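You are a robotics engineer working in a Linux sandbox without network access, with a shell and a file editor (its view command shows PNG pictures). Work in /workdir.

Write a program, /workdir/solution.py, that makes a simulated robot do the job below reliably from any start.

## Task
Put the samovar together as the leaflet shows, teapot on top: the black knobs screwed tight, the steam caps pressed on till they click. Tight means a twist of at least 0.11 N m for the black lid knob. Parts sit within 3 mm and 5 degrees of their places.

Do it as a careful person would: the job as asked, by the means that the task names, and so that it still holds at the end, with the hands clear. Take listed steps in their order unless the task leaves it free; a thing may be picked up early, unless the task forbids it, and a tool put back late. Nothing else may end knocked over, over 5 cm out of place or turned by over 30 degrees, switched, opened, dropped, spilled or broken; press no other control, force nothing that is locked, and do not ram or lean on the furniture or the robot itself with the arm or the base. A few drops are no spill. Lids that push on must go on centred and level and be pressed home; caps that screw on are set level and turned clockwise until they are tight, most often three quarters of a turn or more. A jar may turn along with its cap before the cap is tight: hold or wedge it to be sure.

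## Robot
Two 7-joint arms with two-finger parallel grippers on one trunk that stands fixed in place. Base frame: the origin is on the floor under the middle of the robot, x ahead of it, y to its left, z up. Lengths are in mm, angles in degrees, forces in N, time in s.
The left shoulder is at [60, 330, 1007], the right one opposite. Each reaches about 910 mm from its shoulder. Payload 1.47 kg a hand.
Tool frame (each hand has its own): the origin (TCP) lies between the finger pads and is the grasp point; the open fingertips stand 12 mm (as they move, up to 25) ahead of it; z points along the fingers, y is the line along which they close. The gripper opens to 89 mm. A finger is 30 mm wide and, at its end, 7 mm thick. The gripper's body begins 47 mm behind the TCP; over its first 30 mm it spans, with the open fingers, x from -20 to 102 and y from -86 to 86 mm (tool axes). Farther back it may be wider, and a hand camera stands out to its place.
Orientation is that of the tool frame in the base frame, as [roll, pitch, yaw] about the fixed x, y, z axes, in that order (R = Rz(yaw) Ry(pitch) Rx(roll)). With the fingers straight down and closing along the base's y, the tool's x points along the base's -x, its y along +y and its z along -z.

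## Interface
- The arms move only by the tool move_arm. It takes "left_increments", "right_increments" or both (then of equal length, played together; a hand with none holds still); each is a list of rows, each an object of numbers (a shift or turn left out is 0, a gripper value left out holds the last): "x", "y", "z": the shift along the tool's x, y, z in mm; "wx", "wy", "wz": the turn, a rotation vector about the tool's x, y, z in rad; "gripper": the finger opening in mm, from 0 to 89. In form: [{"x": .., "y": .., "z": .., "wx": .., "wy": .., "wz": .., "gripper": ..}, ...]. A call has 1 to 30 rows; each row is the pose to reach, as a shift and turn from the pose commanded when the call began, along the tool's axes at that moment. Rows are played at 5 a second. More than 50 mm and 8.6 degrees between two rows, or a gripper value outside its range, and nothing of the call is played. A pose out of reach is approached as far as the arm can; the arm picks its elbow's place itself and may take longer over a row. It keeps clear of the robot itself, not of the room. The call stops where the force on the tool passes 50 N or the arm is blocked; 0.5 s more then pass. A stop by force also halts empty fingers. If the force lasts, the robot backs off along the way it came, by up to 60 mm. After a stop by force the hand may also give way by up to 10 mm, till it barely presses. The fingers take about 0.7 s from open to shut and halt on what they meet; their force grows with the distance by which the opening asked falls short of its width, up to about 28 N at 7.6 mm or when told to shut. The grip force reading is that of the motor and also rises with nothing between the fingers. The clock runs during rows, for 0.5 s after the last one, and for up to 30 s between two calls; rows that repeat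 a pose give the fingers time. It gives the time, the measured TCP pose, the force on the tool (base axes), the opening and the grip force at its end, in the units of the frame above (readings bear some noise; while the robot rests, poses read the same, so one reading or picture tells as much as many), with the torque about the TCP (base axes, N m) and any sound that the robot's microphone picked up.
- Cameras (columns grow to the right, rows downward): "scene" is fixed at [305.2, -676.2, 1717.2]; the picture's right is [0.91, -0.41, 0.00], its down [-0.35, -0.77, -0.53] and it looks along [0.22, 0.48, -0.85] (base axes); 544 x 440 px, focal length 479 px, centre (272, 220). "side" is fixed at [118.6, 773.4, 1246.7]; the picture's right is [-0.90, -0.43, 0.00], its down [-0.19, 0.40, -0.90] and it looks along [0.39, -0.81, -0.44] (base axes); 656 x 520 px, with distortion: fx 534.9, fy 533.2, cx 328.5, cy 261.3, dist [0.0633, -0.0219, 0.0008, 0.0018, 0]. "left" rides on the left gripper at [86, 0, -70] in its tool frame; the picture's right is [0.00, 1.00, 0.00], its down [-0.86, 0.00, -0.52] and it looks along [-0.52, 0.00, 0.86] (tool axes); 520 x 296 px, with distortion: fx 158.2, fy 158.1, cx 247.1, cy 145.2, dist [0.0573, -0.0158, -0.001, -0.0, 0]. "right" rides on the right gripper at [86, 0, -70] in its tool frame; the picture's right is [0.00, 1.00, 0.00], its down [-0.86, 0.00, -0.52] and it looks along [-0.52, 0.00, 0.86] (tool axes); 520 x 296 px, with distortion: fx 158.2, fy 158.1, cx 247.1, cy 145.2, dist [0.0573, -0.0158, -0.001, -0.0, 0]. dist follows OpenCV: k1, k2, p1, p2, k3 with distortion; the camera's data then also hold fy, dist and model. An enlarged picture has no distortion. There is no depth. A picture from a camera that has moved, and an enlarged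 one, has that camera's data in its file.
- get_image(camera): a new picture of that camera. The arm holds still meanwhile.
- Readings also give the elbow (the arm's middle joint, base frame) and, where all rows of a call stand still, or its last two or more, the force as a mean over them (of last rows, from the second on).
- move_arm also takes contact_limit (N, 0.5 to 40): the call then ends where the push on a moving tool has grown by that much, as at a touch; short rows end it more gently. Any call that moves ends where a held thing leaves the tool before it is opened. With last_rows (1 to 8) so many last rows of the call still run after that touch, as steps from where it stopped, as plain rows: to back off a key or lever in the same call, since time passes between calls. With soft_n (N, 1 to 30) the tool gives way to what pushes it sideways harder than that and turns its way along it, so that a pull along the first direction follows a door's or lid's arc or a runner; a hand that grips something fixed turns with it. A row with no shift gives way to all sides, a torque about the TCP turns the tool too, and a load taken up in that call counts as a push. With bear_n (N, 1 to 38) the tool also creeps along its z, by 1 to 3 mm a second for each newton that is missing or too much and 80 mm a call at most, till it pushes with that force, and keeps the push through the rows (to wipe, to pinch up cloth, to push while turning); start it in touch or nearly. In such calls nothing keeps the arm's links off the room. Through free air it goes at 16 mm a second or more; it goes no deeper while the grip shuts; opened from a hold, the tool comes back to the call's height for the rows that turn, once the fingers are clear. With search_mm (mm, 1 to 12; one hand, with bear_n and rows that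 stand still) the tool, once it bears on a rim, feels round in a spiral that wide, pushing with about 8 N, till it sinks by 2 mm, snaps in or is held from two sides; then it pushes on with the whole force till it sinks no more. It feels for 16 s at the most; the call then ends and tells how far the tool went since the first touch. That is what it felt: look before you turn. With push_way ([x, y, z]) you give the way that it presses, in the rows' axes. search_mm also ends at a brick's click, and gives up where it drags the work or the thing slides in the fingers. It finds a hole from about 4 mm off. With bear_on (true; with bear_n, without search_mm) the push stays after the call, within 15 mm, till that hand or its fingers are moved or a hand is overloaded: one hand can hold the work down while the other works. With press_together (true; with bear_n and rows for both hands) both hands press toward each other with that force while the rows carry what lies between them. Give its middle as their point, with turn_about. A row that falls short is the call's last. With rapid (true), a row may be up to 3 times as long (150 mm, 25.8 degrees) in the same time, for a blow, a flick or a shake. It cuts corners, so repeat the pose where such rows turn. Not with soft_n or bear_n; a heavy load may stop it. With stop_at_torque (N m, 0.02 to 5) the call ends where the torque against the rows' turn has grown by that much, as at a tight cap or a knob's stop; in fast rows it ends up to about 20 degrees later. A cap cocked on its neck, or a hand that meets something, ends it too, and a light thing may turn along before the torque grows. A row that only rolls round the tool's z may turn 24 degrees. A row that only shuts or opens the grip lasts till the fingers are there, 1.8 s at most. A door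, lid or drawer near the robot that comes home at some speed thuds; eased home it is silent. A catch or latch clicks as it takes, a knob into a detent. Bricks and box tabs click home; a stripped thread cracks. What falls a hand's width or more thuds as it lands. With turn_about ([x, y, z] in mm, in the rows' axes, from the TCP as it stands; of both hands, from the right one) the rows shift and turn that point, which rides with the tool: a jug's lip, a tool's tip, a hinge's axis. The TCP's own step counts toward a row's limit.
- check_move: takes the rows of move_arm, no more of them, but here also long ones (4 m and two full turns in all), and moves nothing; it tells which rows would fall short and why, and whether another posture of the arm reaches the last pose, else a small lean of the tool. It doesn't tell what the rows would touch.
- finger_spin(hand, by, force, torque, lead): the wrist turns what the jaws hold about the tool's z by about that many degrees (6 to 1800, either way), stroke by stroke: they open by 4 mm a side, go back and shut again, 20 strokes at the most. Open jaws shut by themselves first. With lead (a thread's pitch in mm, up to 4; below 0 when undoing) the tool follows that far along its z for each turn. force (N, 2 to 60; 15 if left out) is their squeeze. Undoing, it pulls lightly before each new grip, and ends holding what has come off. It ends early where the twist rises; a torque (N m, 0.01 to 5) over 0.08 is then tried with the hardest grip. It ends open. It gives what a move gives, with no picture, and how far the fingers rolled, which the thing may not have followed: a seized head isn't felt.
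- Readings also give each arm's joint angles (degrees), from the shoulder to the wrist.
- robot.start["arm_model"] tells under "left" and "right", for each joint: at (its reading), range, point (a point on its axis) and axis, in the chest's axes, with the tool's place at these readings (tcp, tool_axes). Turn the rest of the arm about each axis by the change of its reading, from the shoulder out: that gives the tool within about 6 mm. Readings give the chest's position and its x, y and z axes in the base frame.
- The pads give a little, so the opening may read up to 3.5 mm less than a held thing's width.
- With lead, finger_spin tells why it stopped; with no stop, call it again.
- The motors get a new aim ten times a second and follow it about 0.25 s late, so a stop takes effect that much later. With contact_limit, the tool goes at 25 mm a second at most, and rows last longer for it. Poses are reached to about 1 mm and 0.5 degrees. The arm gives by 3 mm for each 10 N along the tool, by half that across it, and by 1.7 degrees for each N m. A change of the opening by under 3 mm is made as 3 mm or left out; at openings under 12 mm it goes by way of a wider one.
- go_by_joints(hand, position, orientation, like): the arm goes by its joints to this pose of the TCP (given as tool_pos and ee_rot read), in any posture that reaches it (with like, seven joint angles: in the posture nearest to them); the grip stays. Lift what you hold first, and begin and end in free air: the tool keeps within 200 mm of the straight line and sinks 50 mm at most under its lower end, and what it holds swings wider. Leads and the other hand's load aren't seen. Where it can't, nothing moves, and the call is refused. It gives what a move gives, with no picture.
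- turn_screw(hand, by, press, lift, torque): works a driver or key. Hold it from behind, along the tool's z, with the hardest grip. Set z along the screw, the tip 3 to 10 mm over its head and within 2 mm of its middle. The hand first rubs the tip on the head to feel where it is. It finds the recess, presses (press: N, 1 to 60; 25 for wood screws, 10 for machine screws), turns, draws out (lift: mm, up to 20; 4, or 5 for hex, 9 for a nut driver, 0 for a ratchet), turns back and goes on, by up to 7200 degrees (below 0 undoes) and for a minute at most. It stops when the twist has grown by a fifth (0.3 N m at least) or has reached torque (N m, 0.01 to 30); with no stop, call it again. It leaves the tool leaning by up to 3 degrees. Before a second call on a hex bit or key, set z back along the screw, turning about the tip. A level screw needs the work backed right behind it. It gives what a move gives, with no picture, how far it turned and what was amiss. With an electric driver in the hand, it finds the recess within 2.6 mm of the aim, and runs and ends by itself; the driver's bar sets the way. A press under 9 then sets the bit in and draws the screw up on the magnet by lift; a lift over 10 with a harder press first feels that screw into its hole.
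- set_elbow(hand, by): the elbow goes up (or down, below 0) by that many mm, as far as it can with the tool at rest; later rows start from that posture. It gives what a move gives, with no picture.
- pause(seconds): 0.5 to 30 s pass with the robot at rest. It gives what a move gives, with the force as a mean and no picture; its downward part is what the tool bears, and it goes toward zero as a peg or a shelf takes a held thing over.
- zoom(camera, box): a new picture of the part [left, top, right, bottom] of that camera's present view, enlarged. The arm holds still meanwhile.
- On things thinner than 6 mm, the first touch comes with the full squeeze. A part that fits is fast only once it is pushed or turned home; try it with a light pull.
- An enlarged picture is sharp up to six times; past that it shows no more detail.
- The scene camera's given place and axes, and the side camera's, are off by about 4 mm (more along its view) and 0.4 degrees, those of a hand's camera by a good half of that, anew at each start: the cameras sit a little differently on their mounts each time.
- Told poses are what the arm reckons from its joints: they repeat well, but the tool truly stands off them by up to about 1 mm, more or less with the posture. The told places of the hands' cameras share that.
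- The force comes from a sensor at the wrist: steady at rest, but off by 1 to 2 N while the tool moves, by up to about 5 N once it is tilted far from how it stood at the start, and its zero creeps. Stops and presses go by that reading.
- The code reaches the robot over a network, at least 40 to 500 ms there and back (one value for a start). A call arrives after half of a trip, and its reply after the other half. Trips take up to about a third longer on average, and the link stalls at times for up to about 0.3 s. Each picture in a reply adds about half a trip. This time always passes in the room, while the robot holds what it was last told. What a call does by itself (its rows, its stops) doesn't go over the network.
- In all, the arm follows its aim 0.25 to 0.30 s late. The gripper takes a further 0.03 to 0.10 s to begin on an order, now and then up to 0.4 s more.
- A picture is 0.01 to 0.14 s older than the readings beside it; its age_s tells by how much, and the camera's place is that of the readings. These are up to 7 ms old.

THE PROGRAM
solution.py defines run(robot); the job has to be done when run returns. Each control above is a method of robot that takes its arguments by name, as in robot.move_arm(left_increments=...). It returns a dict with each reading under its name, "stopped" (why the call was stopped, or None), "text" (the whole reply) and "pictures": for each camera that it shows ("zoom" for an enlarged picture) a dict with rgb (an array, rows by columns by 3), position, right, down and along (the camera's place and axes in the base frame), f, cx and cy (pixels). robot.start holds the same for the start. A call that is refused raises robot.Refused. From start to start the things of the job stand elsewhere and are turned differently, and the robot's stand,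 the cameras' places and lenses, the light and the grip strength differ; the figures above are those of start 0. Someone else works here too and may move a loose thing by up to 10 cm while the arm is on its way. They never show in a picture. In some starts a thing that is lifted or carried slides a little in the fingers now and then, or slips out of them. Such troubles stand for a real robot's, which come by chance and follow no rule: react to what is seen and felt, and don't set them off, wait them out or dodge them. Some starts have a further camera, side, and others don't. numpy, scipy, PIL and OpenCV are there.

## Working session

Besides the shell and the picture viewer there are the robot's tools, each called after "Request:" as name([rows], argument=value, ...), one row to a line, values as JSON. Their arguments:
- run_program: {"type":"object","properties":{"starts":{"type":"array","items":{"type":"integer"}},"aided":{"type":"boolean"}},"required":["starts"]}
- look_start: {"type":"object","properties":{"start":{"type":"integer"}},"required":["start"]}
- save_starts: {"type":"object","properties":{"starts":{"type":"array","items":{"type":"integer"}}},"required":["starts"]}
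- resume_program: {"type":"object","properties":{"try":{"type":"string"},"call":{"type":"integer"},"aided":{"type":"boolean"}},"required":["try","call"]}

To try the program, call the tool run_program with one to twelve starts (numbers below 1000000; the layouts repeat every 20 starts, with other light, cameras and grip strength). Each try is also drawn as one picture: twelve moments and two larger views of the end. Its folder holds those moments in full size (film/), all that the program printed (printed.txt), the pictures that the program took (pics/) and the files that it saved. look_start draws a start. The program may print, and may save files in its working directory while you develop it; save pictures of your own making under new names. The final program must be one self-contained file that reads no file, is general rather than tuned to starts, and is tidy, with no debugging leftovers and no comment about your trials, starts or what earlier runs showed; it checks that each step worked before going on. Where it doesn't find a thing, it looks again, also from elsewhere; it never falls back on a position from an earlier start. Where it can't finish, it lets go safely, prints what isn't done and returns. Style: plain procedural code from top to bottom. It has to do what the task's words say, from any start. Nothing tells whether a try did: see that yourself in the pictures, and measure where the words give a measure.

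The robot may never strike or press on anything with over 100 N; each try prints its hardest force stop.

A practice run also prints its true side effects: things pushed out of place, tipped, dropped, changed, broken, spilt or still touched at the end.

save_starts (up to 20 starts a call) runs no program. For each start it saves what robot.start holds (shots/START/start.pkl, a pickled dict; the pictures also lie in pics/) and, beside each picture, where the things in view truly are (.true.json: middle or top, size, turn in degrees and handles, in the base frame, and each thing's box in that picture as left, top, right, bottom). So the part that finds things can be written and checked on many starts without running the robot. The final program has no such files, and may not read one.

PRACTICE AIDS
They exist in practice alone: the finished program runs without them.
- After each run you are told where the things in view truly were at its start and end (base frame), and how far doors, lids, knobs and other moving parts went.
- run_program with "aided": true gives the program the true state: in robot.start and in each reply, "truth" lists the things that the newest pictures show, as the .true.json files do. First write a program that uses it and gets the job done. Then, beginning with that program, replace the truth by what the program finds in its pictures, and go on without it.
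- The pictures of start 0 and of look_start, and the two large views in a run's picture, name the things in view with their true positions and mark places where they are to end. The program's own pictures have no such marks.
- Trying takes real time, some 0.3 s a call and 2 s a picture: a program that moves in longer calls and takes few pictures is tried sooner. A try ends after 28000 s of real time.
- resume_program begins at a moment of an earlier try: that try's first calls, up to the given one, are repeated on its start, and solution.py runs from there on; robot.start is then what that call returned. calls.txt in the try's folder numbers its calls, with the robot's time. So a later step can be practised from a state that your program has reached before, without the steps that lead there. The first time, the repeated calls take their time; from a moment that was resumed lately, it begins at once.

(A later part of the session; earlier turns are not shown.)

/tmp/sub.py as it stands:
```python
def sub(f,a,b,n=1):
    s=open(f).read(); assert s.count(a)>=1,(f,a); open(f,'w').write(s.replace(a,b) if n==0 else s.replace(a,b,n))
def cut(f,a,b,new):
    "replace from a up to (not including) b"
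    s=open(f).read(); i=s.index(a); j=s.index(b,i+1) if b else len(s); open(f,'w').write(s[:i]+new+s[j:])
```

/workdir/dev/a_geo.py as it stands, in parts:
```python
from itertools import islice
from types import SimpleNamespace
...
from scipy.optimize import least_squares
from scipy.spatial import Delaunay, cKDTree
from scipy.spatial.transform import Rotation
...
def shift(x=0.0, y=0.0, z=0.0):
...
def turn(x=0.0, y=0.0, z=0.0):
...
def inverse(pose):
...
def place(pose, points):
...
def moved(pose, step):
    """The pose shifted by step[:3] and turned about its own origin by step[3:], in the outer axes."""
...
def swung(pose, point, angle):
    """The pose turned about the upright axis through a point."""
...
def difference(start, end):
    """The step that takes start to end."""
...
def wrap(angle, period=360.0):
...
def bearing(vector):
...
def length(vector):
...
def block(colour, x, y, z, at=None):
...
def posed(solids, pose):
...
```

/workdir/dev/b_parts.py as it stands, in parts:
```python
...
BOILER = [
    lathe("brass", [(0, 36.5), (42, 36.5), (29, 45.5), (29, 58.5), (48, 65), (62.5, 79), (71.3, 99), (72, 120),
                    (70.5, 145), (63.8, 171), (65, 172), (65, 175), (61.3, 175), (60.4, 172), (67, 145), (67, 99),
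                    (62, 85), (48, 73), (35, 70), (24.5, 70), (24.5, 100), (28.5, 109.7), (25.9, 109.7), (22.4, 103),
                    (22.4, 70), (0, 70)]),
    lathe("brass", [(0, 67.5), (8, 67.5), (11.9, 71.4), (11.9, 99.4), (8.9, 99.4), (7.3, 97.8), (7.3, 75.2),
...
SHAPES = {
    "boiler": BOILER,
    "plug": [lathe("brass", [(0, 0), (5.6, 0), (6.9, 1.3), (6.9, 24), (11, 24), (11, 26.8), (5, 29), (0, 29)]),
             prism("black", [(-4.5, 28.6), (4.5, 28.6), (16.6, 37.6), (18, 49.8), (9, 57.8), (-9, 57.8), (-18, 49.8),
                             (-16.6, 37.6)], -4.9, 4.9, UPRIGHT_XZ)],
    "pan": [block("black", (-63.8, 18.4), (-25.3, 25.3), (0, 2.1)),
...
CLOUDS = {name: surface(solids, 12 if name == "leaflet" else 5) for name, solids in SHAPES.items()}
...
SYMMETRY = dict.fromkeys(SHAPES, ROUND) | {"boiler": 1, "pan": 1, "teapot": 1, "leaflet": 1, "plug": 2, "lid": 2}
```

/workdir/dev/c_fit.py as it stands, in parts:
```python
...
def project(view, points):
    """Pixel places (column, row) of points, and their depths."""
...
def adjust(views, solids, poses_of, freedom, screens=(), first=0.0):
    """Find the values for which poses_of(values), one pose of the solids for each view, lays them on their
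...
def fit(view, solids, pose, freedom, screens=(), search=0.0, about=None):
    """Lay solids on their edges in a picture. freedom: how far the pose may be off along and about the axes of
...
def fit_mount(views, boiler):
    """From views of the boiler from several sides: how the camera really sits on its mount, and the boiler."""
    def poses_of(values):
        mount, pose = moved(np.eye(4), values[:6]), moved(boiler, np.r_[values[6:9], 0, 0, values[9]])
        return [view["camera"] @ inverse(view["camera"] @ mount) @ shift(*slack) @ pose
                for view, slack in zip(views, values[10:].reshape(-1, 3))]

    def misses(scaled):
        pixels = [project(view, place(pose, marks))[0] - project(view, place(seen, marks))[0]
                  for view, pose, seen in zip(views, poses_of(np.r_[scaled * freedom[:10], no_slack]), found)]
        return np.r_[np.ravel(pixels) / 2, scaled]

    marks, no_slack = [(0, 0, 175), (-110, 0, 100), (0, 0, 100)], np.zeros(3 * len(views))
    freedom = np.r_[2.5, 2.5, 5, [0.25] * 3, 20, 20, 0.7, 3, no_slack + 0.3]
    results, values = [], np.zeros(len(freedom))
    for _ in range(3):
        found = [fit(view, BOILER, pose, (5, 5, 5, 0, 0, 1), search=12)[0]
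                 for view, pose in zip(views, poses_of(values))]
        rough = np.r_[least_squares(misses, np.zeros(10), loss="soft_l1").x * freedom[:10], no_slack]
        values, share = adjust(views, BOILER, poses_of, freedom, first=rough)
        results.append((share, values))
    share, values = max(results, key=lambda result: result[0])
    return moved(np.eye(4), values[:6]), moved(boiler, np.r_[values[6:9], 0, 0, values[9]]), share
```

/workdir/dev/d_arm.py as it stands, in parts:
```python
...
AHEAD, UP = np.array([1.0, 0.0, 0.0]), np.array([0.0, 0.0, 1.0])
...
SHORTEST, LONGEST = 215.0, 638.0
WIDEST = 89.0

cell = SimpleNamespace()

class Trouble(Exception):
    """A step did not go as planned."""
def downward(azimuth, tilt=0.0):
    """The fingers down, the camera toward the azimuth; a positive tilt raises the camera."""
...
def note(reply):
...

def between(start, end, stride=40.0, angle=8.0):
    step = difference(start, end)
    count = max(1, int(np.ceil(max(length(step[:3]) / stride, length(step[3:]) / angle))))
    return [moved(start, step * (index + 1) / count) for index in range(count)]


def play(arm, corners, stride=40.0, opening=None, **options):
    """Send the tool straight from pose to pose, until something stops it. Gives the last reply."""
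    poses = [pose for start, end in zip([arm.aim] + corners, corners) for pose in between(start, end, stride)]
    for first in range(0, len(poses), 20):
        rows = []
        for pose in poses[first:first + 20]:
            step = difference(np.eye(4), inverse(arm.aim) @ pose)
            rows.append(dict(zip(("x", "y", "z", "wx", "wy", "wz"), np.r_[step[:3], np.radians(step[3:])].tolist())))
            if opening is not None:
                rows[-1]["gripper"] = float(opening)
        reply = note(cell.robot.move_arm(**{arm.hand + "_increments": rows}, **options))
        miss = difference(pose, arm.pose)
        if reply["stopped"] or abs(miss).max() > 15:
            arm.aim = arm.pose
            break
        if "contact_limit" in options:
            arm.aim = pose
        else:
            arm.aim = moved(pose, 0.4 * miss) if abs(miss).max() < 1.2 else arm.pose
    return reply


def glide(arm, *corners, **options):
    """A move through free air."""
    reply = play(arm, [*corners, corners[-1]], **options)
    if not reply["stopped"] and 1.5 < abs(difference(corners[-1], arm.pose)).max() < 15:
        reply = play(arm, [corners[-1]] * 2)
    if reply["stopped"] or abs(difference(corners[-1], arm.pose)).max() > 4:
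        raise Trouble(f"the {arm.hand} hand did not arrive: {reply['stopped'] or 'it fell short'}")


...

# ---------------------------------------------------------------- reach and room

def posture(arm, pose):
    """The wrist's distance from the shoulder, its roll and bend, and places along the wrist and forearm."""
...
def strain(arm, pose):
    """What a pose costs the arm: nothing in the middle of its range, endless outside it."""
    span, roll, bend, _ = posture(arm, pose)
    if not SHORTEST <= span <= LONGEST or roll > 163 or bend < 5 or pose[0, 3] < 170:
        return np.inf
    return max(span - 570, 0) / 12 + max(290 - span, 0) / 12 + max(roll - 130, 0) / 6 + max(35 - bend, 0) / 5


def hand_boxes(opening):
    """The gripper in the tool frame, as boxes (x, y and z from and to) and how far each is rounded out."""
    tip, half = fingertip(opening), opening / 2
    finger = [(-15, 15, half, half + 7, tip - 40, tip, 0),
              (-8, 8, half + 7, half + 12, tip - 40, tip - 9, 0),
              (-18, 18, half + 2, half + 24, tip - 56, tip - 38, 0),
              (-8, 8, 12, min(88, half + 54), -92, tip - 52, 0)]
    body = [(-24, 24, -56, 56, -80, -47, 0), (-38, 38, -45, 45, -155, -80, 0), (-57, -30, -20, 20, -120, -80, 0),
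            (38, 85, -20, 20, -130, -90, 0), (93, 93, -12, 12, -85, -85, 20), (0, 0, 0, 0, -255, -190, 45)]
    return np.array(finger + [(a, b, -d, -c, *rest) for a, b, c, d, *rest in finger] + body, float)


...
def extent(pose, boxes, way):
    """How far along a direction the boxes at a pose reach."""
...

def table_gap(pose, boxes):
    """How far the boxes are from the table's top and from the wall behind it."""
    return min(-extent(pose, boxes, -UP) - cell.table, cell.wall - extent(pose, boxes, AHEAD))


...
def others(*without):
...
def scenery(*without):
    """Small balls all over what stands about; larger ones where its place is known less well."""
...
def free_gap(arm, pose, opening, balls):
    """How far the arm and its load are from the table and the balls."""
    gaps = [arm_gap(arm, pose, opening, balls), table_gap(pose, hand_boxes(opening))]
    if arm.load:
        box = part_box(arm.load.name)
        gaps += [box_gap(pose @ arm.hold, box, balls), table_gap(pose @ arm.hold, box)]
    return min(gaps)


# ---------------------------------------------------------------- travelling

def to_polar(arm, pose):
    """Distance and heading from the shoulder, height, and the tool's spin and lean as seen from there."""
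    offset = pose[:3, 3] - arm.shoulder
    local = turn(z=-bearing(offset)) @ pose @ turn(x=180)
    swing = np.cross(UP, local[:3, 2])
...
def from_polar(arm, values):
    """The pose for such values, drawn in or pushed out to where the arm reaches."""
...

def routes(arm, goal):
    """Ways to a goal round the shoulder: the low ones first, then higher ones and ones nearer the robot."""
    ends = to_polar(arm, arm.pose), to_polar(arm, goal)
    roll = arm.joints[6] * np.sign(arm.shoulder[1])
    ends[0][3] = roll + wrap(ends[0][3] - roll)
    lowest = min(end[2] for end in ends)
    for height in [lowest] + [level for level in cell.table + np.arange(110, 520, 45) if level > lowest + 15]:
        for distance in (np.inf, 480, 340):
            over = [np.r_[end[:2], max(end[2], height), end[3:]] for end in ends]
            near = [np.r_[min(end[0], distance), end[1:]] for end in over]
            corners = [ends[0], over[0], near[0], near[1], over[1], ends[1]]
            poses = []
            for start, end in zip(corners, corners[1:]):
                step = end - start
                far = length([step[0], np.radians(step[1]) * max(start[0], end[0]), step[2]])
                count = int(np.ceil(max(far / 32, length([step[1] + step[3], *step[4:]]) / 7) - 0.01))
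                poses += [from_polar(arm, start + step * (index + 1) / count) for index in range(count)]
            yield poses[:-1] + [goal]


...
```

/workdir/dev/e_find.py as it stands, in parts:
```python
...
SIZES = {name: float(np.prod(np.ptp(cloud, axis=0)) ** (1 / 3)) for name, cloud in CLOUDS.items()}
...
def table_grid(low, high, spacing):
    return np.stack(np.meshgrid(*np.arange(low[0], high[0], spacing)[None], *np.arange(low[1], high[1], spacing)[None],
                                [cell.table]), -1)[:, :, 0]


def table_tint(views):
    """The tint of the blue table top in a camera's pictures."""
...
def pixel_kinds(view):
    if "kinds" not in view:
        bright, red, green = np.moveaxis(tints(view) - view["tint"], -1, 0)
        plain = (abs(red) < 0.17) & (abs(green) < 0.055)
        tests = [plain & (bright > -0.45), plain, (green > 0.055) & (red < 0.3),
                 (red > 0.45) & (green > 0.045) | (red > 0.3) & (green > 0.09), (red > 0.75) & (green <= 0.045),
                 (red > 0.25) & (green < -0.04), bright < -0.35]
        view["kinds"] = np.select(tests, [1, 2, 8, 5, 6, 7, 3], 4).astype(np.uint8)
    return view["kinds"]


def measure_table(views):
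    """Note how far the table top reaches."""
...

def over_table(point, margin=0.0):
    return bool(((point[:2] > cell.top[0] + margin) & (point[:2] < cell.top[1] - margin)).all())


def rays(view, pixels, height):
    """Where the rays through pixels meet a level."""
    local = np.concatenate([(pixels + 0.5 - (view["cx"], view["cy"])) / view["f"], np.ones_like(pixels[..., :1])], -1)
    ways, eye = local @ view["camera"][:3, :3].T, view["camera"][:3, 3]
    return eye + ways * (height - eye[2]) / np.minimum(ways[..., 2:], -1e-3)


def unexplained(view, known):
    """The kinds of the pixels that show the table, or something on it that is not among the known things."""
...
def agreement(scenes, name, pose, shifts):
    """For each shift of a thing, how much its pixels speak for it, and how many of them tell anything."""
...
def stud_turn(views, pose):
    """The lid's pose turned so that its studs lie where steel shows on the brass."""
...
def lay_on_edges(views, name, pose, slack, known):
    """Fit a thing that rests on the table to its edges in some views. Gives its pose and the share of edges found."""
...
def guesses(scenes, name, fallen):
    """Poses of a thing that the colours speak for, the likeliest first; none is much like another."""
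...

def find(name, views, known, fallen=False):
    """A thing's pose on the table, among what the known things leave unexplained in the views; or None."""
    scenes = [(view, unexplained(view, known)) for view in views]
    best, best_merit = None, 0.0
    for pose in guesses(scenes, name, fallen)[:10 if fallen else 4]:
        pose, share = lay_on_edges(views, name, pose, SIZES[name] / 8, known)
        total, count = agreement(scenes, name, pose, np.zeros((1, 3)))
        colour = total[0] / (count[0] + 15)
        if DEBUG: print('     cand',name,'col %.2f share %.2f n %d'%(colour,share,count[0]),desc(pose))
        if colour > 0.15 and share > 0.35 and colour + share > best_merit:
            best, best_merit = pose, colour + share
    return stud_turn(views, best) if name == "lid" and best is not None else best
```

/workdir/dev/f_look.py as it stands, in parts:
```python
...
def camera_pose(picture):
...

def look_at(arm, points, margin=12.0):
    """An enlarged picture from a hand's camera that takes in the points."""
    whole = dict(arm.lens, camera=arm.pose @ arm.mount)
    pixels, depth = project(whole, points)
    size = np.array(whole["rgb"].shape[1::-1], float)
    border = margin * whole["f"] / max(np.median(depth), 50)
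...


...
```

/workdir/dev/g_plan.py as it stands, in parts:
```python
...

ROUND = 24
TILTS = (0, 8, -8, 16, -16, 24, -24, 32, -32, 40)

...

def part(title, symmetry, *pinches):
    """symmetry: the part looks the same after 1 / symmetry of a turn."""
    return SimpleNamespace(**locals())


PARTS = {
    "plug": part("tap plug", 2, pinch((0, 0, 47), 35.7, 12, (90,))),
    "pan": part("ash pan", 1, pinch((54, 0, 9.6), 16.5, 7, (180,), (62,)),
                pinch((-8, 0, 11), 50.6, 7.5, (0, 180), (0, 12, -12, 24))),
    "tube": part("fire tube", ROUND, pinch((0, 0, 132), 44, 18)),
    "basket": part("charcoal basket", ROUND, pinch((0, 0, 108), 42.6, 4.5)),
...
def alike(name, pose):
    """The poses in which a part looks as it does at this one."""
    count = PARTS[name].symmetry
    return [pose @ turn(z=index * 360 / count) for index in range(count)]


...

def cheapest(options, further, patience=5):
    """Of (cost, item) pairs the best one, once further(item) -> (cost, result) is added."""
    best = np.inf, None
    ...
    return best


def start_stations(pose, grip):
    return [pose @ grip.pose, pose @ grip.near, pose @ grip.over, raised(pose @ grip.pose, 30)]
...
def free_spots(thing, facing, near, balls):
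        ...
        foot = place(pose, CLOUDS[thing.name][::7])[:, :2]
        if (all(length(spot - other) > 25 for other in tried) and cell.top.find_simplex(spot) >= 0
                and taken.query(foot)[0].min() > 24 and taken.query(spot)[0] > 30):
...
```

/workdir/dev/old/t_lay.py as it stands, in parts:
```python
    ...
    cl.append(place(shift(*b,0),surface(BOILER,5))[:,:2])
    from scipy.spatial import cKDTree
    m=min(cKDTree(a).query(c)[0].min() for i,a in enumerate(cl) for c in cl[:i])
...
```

```bash
cd /workdir; export OMP_NUM_THREADS=1
python - <<'E'
exec(open('/tmp/sub.py').read())
cut('dev/c_fit.py','    results, values = [], np','    return moved(np.eye(4), values[:6]), moved(boiler','''    share, values = 0.0, np.zeros(len(freedom))
    for angle in (0, 0, -4, 4):
        found = [fit(view, BOILER, pose @ turn(z=angle), (5, 5, 5, 0, 0, 1), search=12)[0]
                 for view, pose in zip(views, poses_of(values))]
        rough = np.r_[least_squares(misses, np.zeros(10), loss="soft_l1").x * freedom[:10], no_slack]
        fine, fine_share = adjust(views, BOILER, poses_of, freedom, first=rough)
        if fine_share > share:
            values, share = fine, fine_share
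''')

# ---- arm
f='dev/d_arm.py'
sub(f,'WIDEST = 89.0\n','WIDEST = 89.0\nEASY_JOINTS = [-50, -25, 0, 115, 0, 88, 0]\n')
sub(f,'def between(','''def order(control, **arguments):
    try:
        return note(getattr(cell.robot, control)(**arguments))
    except cell.robot.Refused as refusal:
        raise Trouble(f"the robot refused a move: {refusal}") from None


def between(''')
sub(f,'reply = note(cell.robot.move_arm(**{arm.hand + "_increments": rows}, **options))','reply = order("move_arm", **{arm.hand + "_increments": rows}, **options)')
cut(f,'    if reply["stopped"] or abs(difference(corners[-1]','# ---------------------------------------------------------------- reach','''    if reply["stopped"]:
        raise Trouble(reply["stopped"].split(";")[0])
    if abs(difference(corners[-1], arm.pose)).max() > 4:
        arm.shunned.append(corners[-1])
        raise Trouble(f"the {arm.hand} hand fell short")


def fingers(arm, opening):
    order("move_arm", **{arm.hand + "_increments": [{"gripper": float(min(opening, WIDEST))}]})


''')
cut(f,'    return max(span - 570','def hand_boxes','''    across = -arm.side * pose[1, 3]
    failed = any(length(pose[:3, 3] - other[:3, 3]) < 50 and abs(pose - other)[:3, :3].max() < 0.35
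                 for other in arm.shunned)
    return (max(span - 570, 290 - span, 0) / 12 + max(roll - 130, 0) / 6 + max(35 - bend, 0) / 5
            + max(across - 100, 0) / 15 + 30 * failed)


''')
sub(f,'cell.wall - extent(pose, boxes, AHEAD))','cell.top[1, 0] + 15 - extent(pose, boxes, AHEAD))')
sub(f,'def table_gap(','''def over_table(point, margin=0.0):
    return bool(((point[:2] > cell.top[0] + margin) & (point[:2] < cell.top[1] - margin)).all())


def table_gap(''')
sub(f,'''table_gap(pose @ arm.hold, box)]
''','''table_gap(pose @ arm.hold, box)]
        gaps += [] if over_table(pose[:3, 3], 20) else [10]
''')
cut(f,'def routes(',None,'''def routes(arm, goal, sidesteps):
    """Ways to a goal round the shoulder, with a step aside at each end: the low ones first, then higher ones and
    ones nearer the robot."""
    ends = np.array([to_polar(arm, arm.pose), to_polar(arm, goal)])
    roll = arm.joints[6] * arm.side
    ends[0, 3] = roll + wrap(ends[0, 3] - roll)
    aside = ends + np.pad(sidesteps, ((0, 0), (0, 3)))
    lowest = aside[:, 2].min()
    for height in [lowest] + [level for level in cell.table + np.arange(110, 520, 45) if level > lowest + 15]:
        for distance in (np.inf, 480, 340):
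            over = [np.r_[end[:2], max(end[2], height), end[3:]] for end in aside]
            near = [np.r_[min(end[0], distance), end[1:]] for end in over]
            corners = [ends[0], aside[0], over[0], *near, over[1], aside[1], ends[1]]
            poses = []
            for start, end in zip(corners, corners[1:]):
                step = end - start
                far = length([step[0], np.radians(step[1]) * max(start[0], end[0]), step[2]])
                count = int(np.ceil(max(far / 32, length([step[1] + step[3], *step[4:]]) / 7) - 0.01))
                poses += [from_polar(arm, start + step * (index + 1) / count) for index in range(count)]
            yield poses[:-1] + [goal]


def free_route(arm, goal, opening):
    """The first route that keeps well clear of everything, or else the one that keeps clearest."""
    balls = scenery(arm.load)
    wanted = min(25, *(free_gap(arm, end, opening, balls) - 1 for end in (arm.pose, goal)))
    best, best_gap = None, min(wanted, 8) - 3
    for sidesteps in sorted(product(SIDESTEPS, repeat=2), key=np.count_nonzero):
        for poses in routes(arm, goal, sidesteps):
            gap = wanted
            for pose in poses[:-1]:
                gap = min(gap, free_gap(arm, pose, opening, balls)) if posture(arm, pose)[0] < LONGEST + 3 else -np.inf
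                if gap <= best_gap:
                    break
            if gap > best_gap:
                best, best_gap = poses, gap
            if gap == wanted:
                return best
        if best_gap >= min(wanted - 1, 9):
            break
    if best is None:
        arm.shunned.append(goal)
        raise Trouble(f"there is no free way for the {arm.hand} hand")
    return best


def travel(arm, goal, opening=None):
    """Bring the tool to a pose; the other arm makes room first."""
    if cell.working not in (None, arm):
        park(cell.working)
    cell.working, arm.way_out = arm, None
    glide(arm, *free_route(arm, goal, max(arm.opening, opening or 0)), opening=opening)


def wound(arm):
    return abs(arm.joints[2]) > 40


def park(arm):
    """Take the hand out to the side, and there set the elbow upright again."""
    travel(arm, from_polar(arm, np.array([380, 50 * arm.side, cell.table + 360, 0, 0, 0])))
    if wound(arm):
        angles = Rotation.from_matrix(arm.pose[:3, :3]).as_euler("xyz", degrees=True)
        order("go_by_joints", hand=arm.hand, position=arm.pose[:3, 3].tolist(), orientation=angles.tolist(),
              like=EASY_JOINTS)
        arm.aim = arm.pose
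    cell.working = None
''')
sub(f,'if cell.working not in (None, arm):','if cell.working and cell.working is not arm:')
sub(f,'''travelling

''','''travelling

SIDESTEPS = ((0, 0, 0), (-70, 0, 10), (0, 9, 10), (0, -9, 10), (60, 0, 10))


''')
sub('dev/a_geo.py','from itertools import islice','from itertools import islice, product')
sub('dev/a_geo.py','import Delaunay, cKDTree','import cKDTree')

# ---- finder
f='dev/e_find.py'
cut(f,'def over_table(','def rays(','')
sub(f,'view["tint"]','view["arm"].tint')
sub(f,'''    return np.stack(np.meshgrid(*np.arange(low[0], high[0], spacing)[None], *np.arange(low[1], high[1], spacing)[None],
                                [cell.table]), -1)[:, :, 0]''','''    steps = [np.arange(start, end, spacing) for start, end in zip(low, high)]
    return np.stack(np.meshgrid(*steps, [cell.table]), -1)[:, :, 0]''')
cut(f,'def find(',None,'''def scenes_of(views, known):
    return [(view, unexplained(view, known)) for view in views]


def judge(scenes, name, pose, slack, known):
    """Fit a thing to some scenes. Gives its pose, and how well edges and colours bear it out: 0 if they do not."""
    pose, share = lay_on_edges([view for view, _ in scenes], name, pose, slack, known)
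    total, count = agreement(scenes, name, pose, np.zeros((1, 3)))
    colour = total[0] / (count[0] + 15)
    return pose, (colour + share) * (colour > 0.15 and share > 0.35)


def find(name, views, known, fallen):
    """A thing's pose on the table, among what the known things leave unexplained in the views; or None."""
    scenes, poses = scenes_of(views, known), []
    for pose in guesses(scenes, name, fallen)[:10 if fallen else 4]:
        middle = place(pose, CLOUDS[name].mean(0))
        poses += [swung(pose, middle, angle) for angle in ((0, -4, 4) if SIZES[name] > 100 and not poses else (0,))]
    pose, merit = max((judge(scenes, name, pose, SIZES[name] / 8, known) for pose in poses),
                      key=lambda result: result[1], default=(None, 0))
    if not merit:
        return None
    return stud_turn(views, pose) if name == "lid" else pose
''')

# ---- looking
f='dev/f_look.py'
cut(f,'def look_at(',None,'''def hand_solids(arm):
    return [block("grey", box[0:2], box[2:4], box[4:6], arm.pose) for box in hand_boxes(arm.opening)[:9]]


def zoomed(arm, box):
    picture = cell.robot.zoom(camera=arm.hand, box=[int(round(edge)) for edge in box])["pictures"]["zoom"]
    return dict(picture, arm=arm, tool=arm.pose, camera=arm.pose @ arm.mount, hand=hand_solids(arm))


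def look_at(arm, points, margin=12.0):
    """An enlarged picture from a hand's camera that takes in the points."""
    whole = dict(arm.lens, camera=arm.pose @ arm.mount)
    pixels, depth = project(whole, points)
    size = np.array(whole["rgb"].shape[1::-1], float)
    border = margin * whole["f"] / max(np.median(depth), 50)
    low, high = (pixels.min(0) - border).clip(0, size), (pixels.max(0) + border).clip(0, size)
    half = size / 2 * np.clip(((high - low) / size).max(), 1 / 6, 0.9)
    middle = ((low + high) / 2).clip(half, size - half)
    return zoomed(arm, (*(middle - half), *(middle + half)))


def screens(arm, *without):
    """What may stand between a hand's camera and the things that it looks at."""
    result = hand_solids(arm)
    for thing in others(*without):
        if not thing.missing:
            result += posed(SHAPES[thing.name], arm.pose @ arm.hold if thing is arm.load else thing.pose)
    return result


def viewpoint(point, azimuth, slant, distance, tilt=0.0):
    """The tool pose whose camera sees a point from an azimuth, slanted off the vertical."""
    eye = shift(*point) @ turn(z=azimuth) @ turn(y=slant) @ shift(z=distance)
    return shift(*eye[:3, 3]) @ downward(azimuth, tilt) @ shift(-86, 0, 70)


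def cheapest(options, further, patience=5):
    """Of (cost, item) pairs the best one, once further(item) -> (cost, result) is added."""
    best = np.inf, None
    for cost, item in sorted(options, key=lambda option: option[0]):
        if cost >= best[0] or patience == 0:
            break
        more, result = further(item)
        patience -= more < np.inf
        if cost + more < best[0]:
            best = cost + more, result
    return best


def overlook(arm, point, height, spin, slant=0):
    """Bring a hand's camera to look down on a point, about as asked. Tells whether there was room for that."""
    azimuth, balls, options = bearing(point - arm.shoulder) + spin, scenery(), []
    for rise, angle in product((0, 50, 100), range(-40, 21, 5)):
        pose = viewpoint(point, azimuth, angle, (height + rise) / np.cos(np.radians(angle)), 15 - angle)
        options.append((strain(arm, pose) + abs(angle - slant) / 8 + rise / 10, pose))
    pose = cheapest(options, lambda pose: (0 if free_gap(arm, pose, WIDEST, balls) > 20 else np.inf, pose))[1]
    if pose is not None:
        travel(arm, pose, WIDEST)
    return pose is not None


def survey(spin):
    """Pictures of the whole table from above; each hand takes its own half."""
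    views = []
    for arm in sorted(cell.arms.values(), key=lambda arm: arm is not cell.working):
        for back, out in ((445, 150), (145, 150), (220, 450), (445, 450)):
            point = np.array([cell.top[1, 0] - back, cell.top[:, 1].mean() + arm.side * out, cell.table])
            if overlook(arm, point, 430, spin, -15 if spin else 0):
                views.append(zoomed(arm, (arm.lens["cx"] - 147, 0, arm.lens["cx"] + 147, 167)))
    return views


def accounted(*without):
    return [thing for thing in others(*without) if not thing.missing]


def look_for(thing, views, fallen=False):
    """Find a thing in the views and note its pose; what is fitted to the boiler has gone along with that."""
    riders = [other for other in others() if thing is cell.boiler and other.fitted and other is not thing]
    pose = find(thing.name, views, accounted(thing, *riders), fallen and thing.name in PARTS)
    thing.missing = pose is None
    if pose is not None:
        for rider in riders:
            rider.pose = pose @ inverse(thing.pose) @ rider.pose
        thing.pose = pose


def examine(thing, fallen):
    """Look at a part closely from two sides, to settle how it lies."""
    cloud = place(thing.pose, CLOUDS[thing.name])
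    arm = cell.arms["left" if cloud[:, 1].mean() > 0 else "right"]
    views = [look_at(arm, cloud, 35) for spin in (-45, 45) if overlook(arm, cloud.mean(0), 230, spin, -15)]
    if views:
        look_for(thing, views, fallen)


def take_stock(views, fallen):
    """See whether the things on the table are where they were, and find those that are not."""
    for thing in accounted():
        if thing is cell.boiler or not (thing.fitted or thing.seated):
            known = accounted(thing)
            thing.missing = not judge(scenes_of(views, known), thing.name, thing.pose, 3, known)[1]
    sought = [thing for thing in cell.things if thing.missing]
    for thing in sought:
        look_for(thing, views, fallen)
    for thing in sought:
        if not thing.missing and thing.name in PARTS and (fallen or thing.name in ("lid", "teapot")):
            examine(thing, fallen)


def search(spins=SPINS):
    """Look over the table, if need be from other sides too, until every thing is accounted for."""
    views = []
    for spin in spins:
        views += survey(spin)
        take_stock(views, True)
        if not any(thing.missing for thing in cell.things if thing.name in PARTS):
            return


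def calibrate(arm):
    """Look at the boiler from all sides to learn how the hand's camera sits, and where the boiler is."""
    boiler, views, balls = cell.boiler, [], scenery()
    middle = place(boiler.pose, [0, 0, 165])
    heading = bearing(middle - arm.shoulder)
    for offset in (0, 15):
        for spin, slant, distance, tilt in BOILER_VIEWS:
            poses = [viewpoint(middle, heading + spin + offset, slant - lack, distance, tilt * scale + lack)
                     for scale in (1, 0.6, 0.2) for lack in (0, 12, -12, 24, -24, 36)]
            poses = [pose for pose in poses if strain(arm, pose) < 30 and free_gap(arm, pose, WIDEST, balls) > 20]
            if poses:
                travel(arm, poses[0], WIDEST)
                views.append(look_at(arm, place(boiler.pose, CLOUDS["boiler"][CLOUDS["boiler"][:, 2] > 60]), 5))
        correction, pose, share = fit_mount(views, boiler.pose)
        if len(views) > 4 and share > 0.66:
            break
    if share < 0.45:
        raise Trouble(f"the {arm.hand} camera did not get a good look at the boiler")
    arm.mount, boiler.pose, cell.table = arm.mount @ correction, pose, pose[2, 3]


def get_bearings():
    """Find the table, the leaflet and the boiler, set the cameras right by the boiler, then find the parts."""
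    views = [dict(arm.lens, arm=arm, camera=camera_pose(arm.lens)) for arm in cell.arms.values()]
    for view in views:
        view["arm"].tint = table_tint([view])
    measure_table(views)
    views = []
    for spin in SPINS:
        views += survey(spin)
        for arm in cell.arms.values():
            arm.tint = table_tint([view for view in views if view["arm"] is arm])
        measure_table(views)
        for thing in cell.things[:2]:
            look_for(thing, views)
        if len(accounted()) == 2:
            break
    if cell.boiler.missing:
        raise Trouble("the boiler is not to be found")
    for arm in sorted(cell.arms.values(), key=lambda arm: arm is not cell.working):
        calibrate(arm)
    take_stock([dict(view, camera=view["tool"] @ view["arm"].mount) for view in views], False)
    if any(thing.missing for thing in cell.things):
        search(SPINS[1:])
''')
sub(f,'''looking

''','''looking

SPINS = (0, 45, -45)
# Each view of the boiler: the turn from the arm's heading, the slant, the distance and the tool's tilt.
BOILER_VIEWS = ((-145, 50, 230, -30), (-100, 5, 200, 30), (-50, 35, 230, -20), (0, 0, 200, 35), (45, 10, 290, 0),
                (95, 45, 230, -25), (140, 0, 200, 25))


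''')

# ---- planning
f='dev/g_plan.py'
sub(f,'ROUND = 24\n','')
cut(f,'def cheapest(','def start_stations(','')
sub(f,'''def part(title, symmetry, *pinches):
    """symmetry: the part looks the same after 1 / symmetry of a turn."""
''','''def part(title, *pinches):
''')
import re
s=open(f).read(); s=re.sub(r'(part\("[a-z ]+"), (ROUND|\d),',r'\1,',s); open(f,'w').write(s)
sub(f,'count = PARTS[name].symmetry','count = SYMMETRY[name]')
sub(f,'cell.top.find_simplex(spot) >= 0','over_table(spot, 45)')
E
grep -n "symmetry" dev/[a-y]_*.py; sed -n 1,32p dev/g_plan.py | tail -16
```

```text
dev/b_parts.py:72:# A thing looks the same after 1 / symmetry of a turn.
dev/h_work.py:11:    spin = 0 if PARTS[thing.name].symmetry == ROUND else 4
dev/h_work.py:126:    spin = 0 if PARTS[thing.name].symmetry == ROUND else 3

PARTS = {
    "plug": part("tap plug", pinch((0, 0, 47), 35.7, 12, (90,))),
    "pan": part("ash pan", pinch((54, 0, 9.6), 16.5, 7, (180,), (62,)),
                pinch((-8, 0, 11), 50.6, 7.5, (0, 180), (0, 12, -12, 24))),
    "tube": part("fire tube", pinch((0, 0, 132), 44, 18)),
    "basket": part("charcoal basket", pinch((0, 0, 108), 42.6, 4.5)),
    "lid": part("samovar lid", pinch((0, 0, 23), 52, 9, range(0, 180, 15))),
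    "knob": part("lid knob", pinch((0, 0, 19), 23, 8, offset=7)),
    "cap": part("steam cap", pinch((0, 0, 8), 16, 5.5)),
    "crown": part("teapot crown", pinch((0, 0, 49), 85, 12)),
    "teapot": part("teapot", pinch((0, 0, 59), 55, 5, range(0, 360, 15))),
    "strainer": part("tea strainer", pinch((0, 0, 40), 53, 4.5)),
    "teapot lid": part("teapot lid", pinch((0, 0, 22), 16, 7.5)),
}
```

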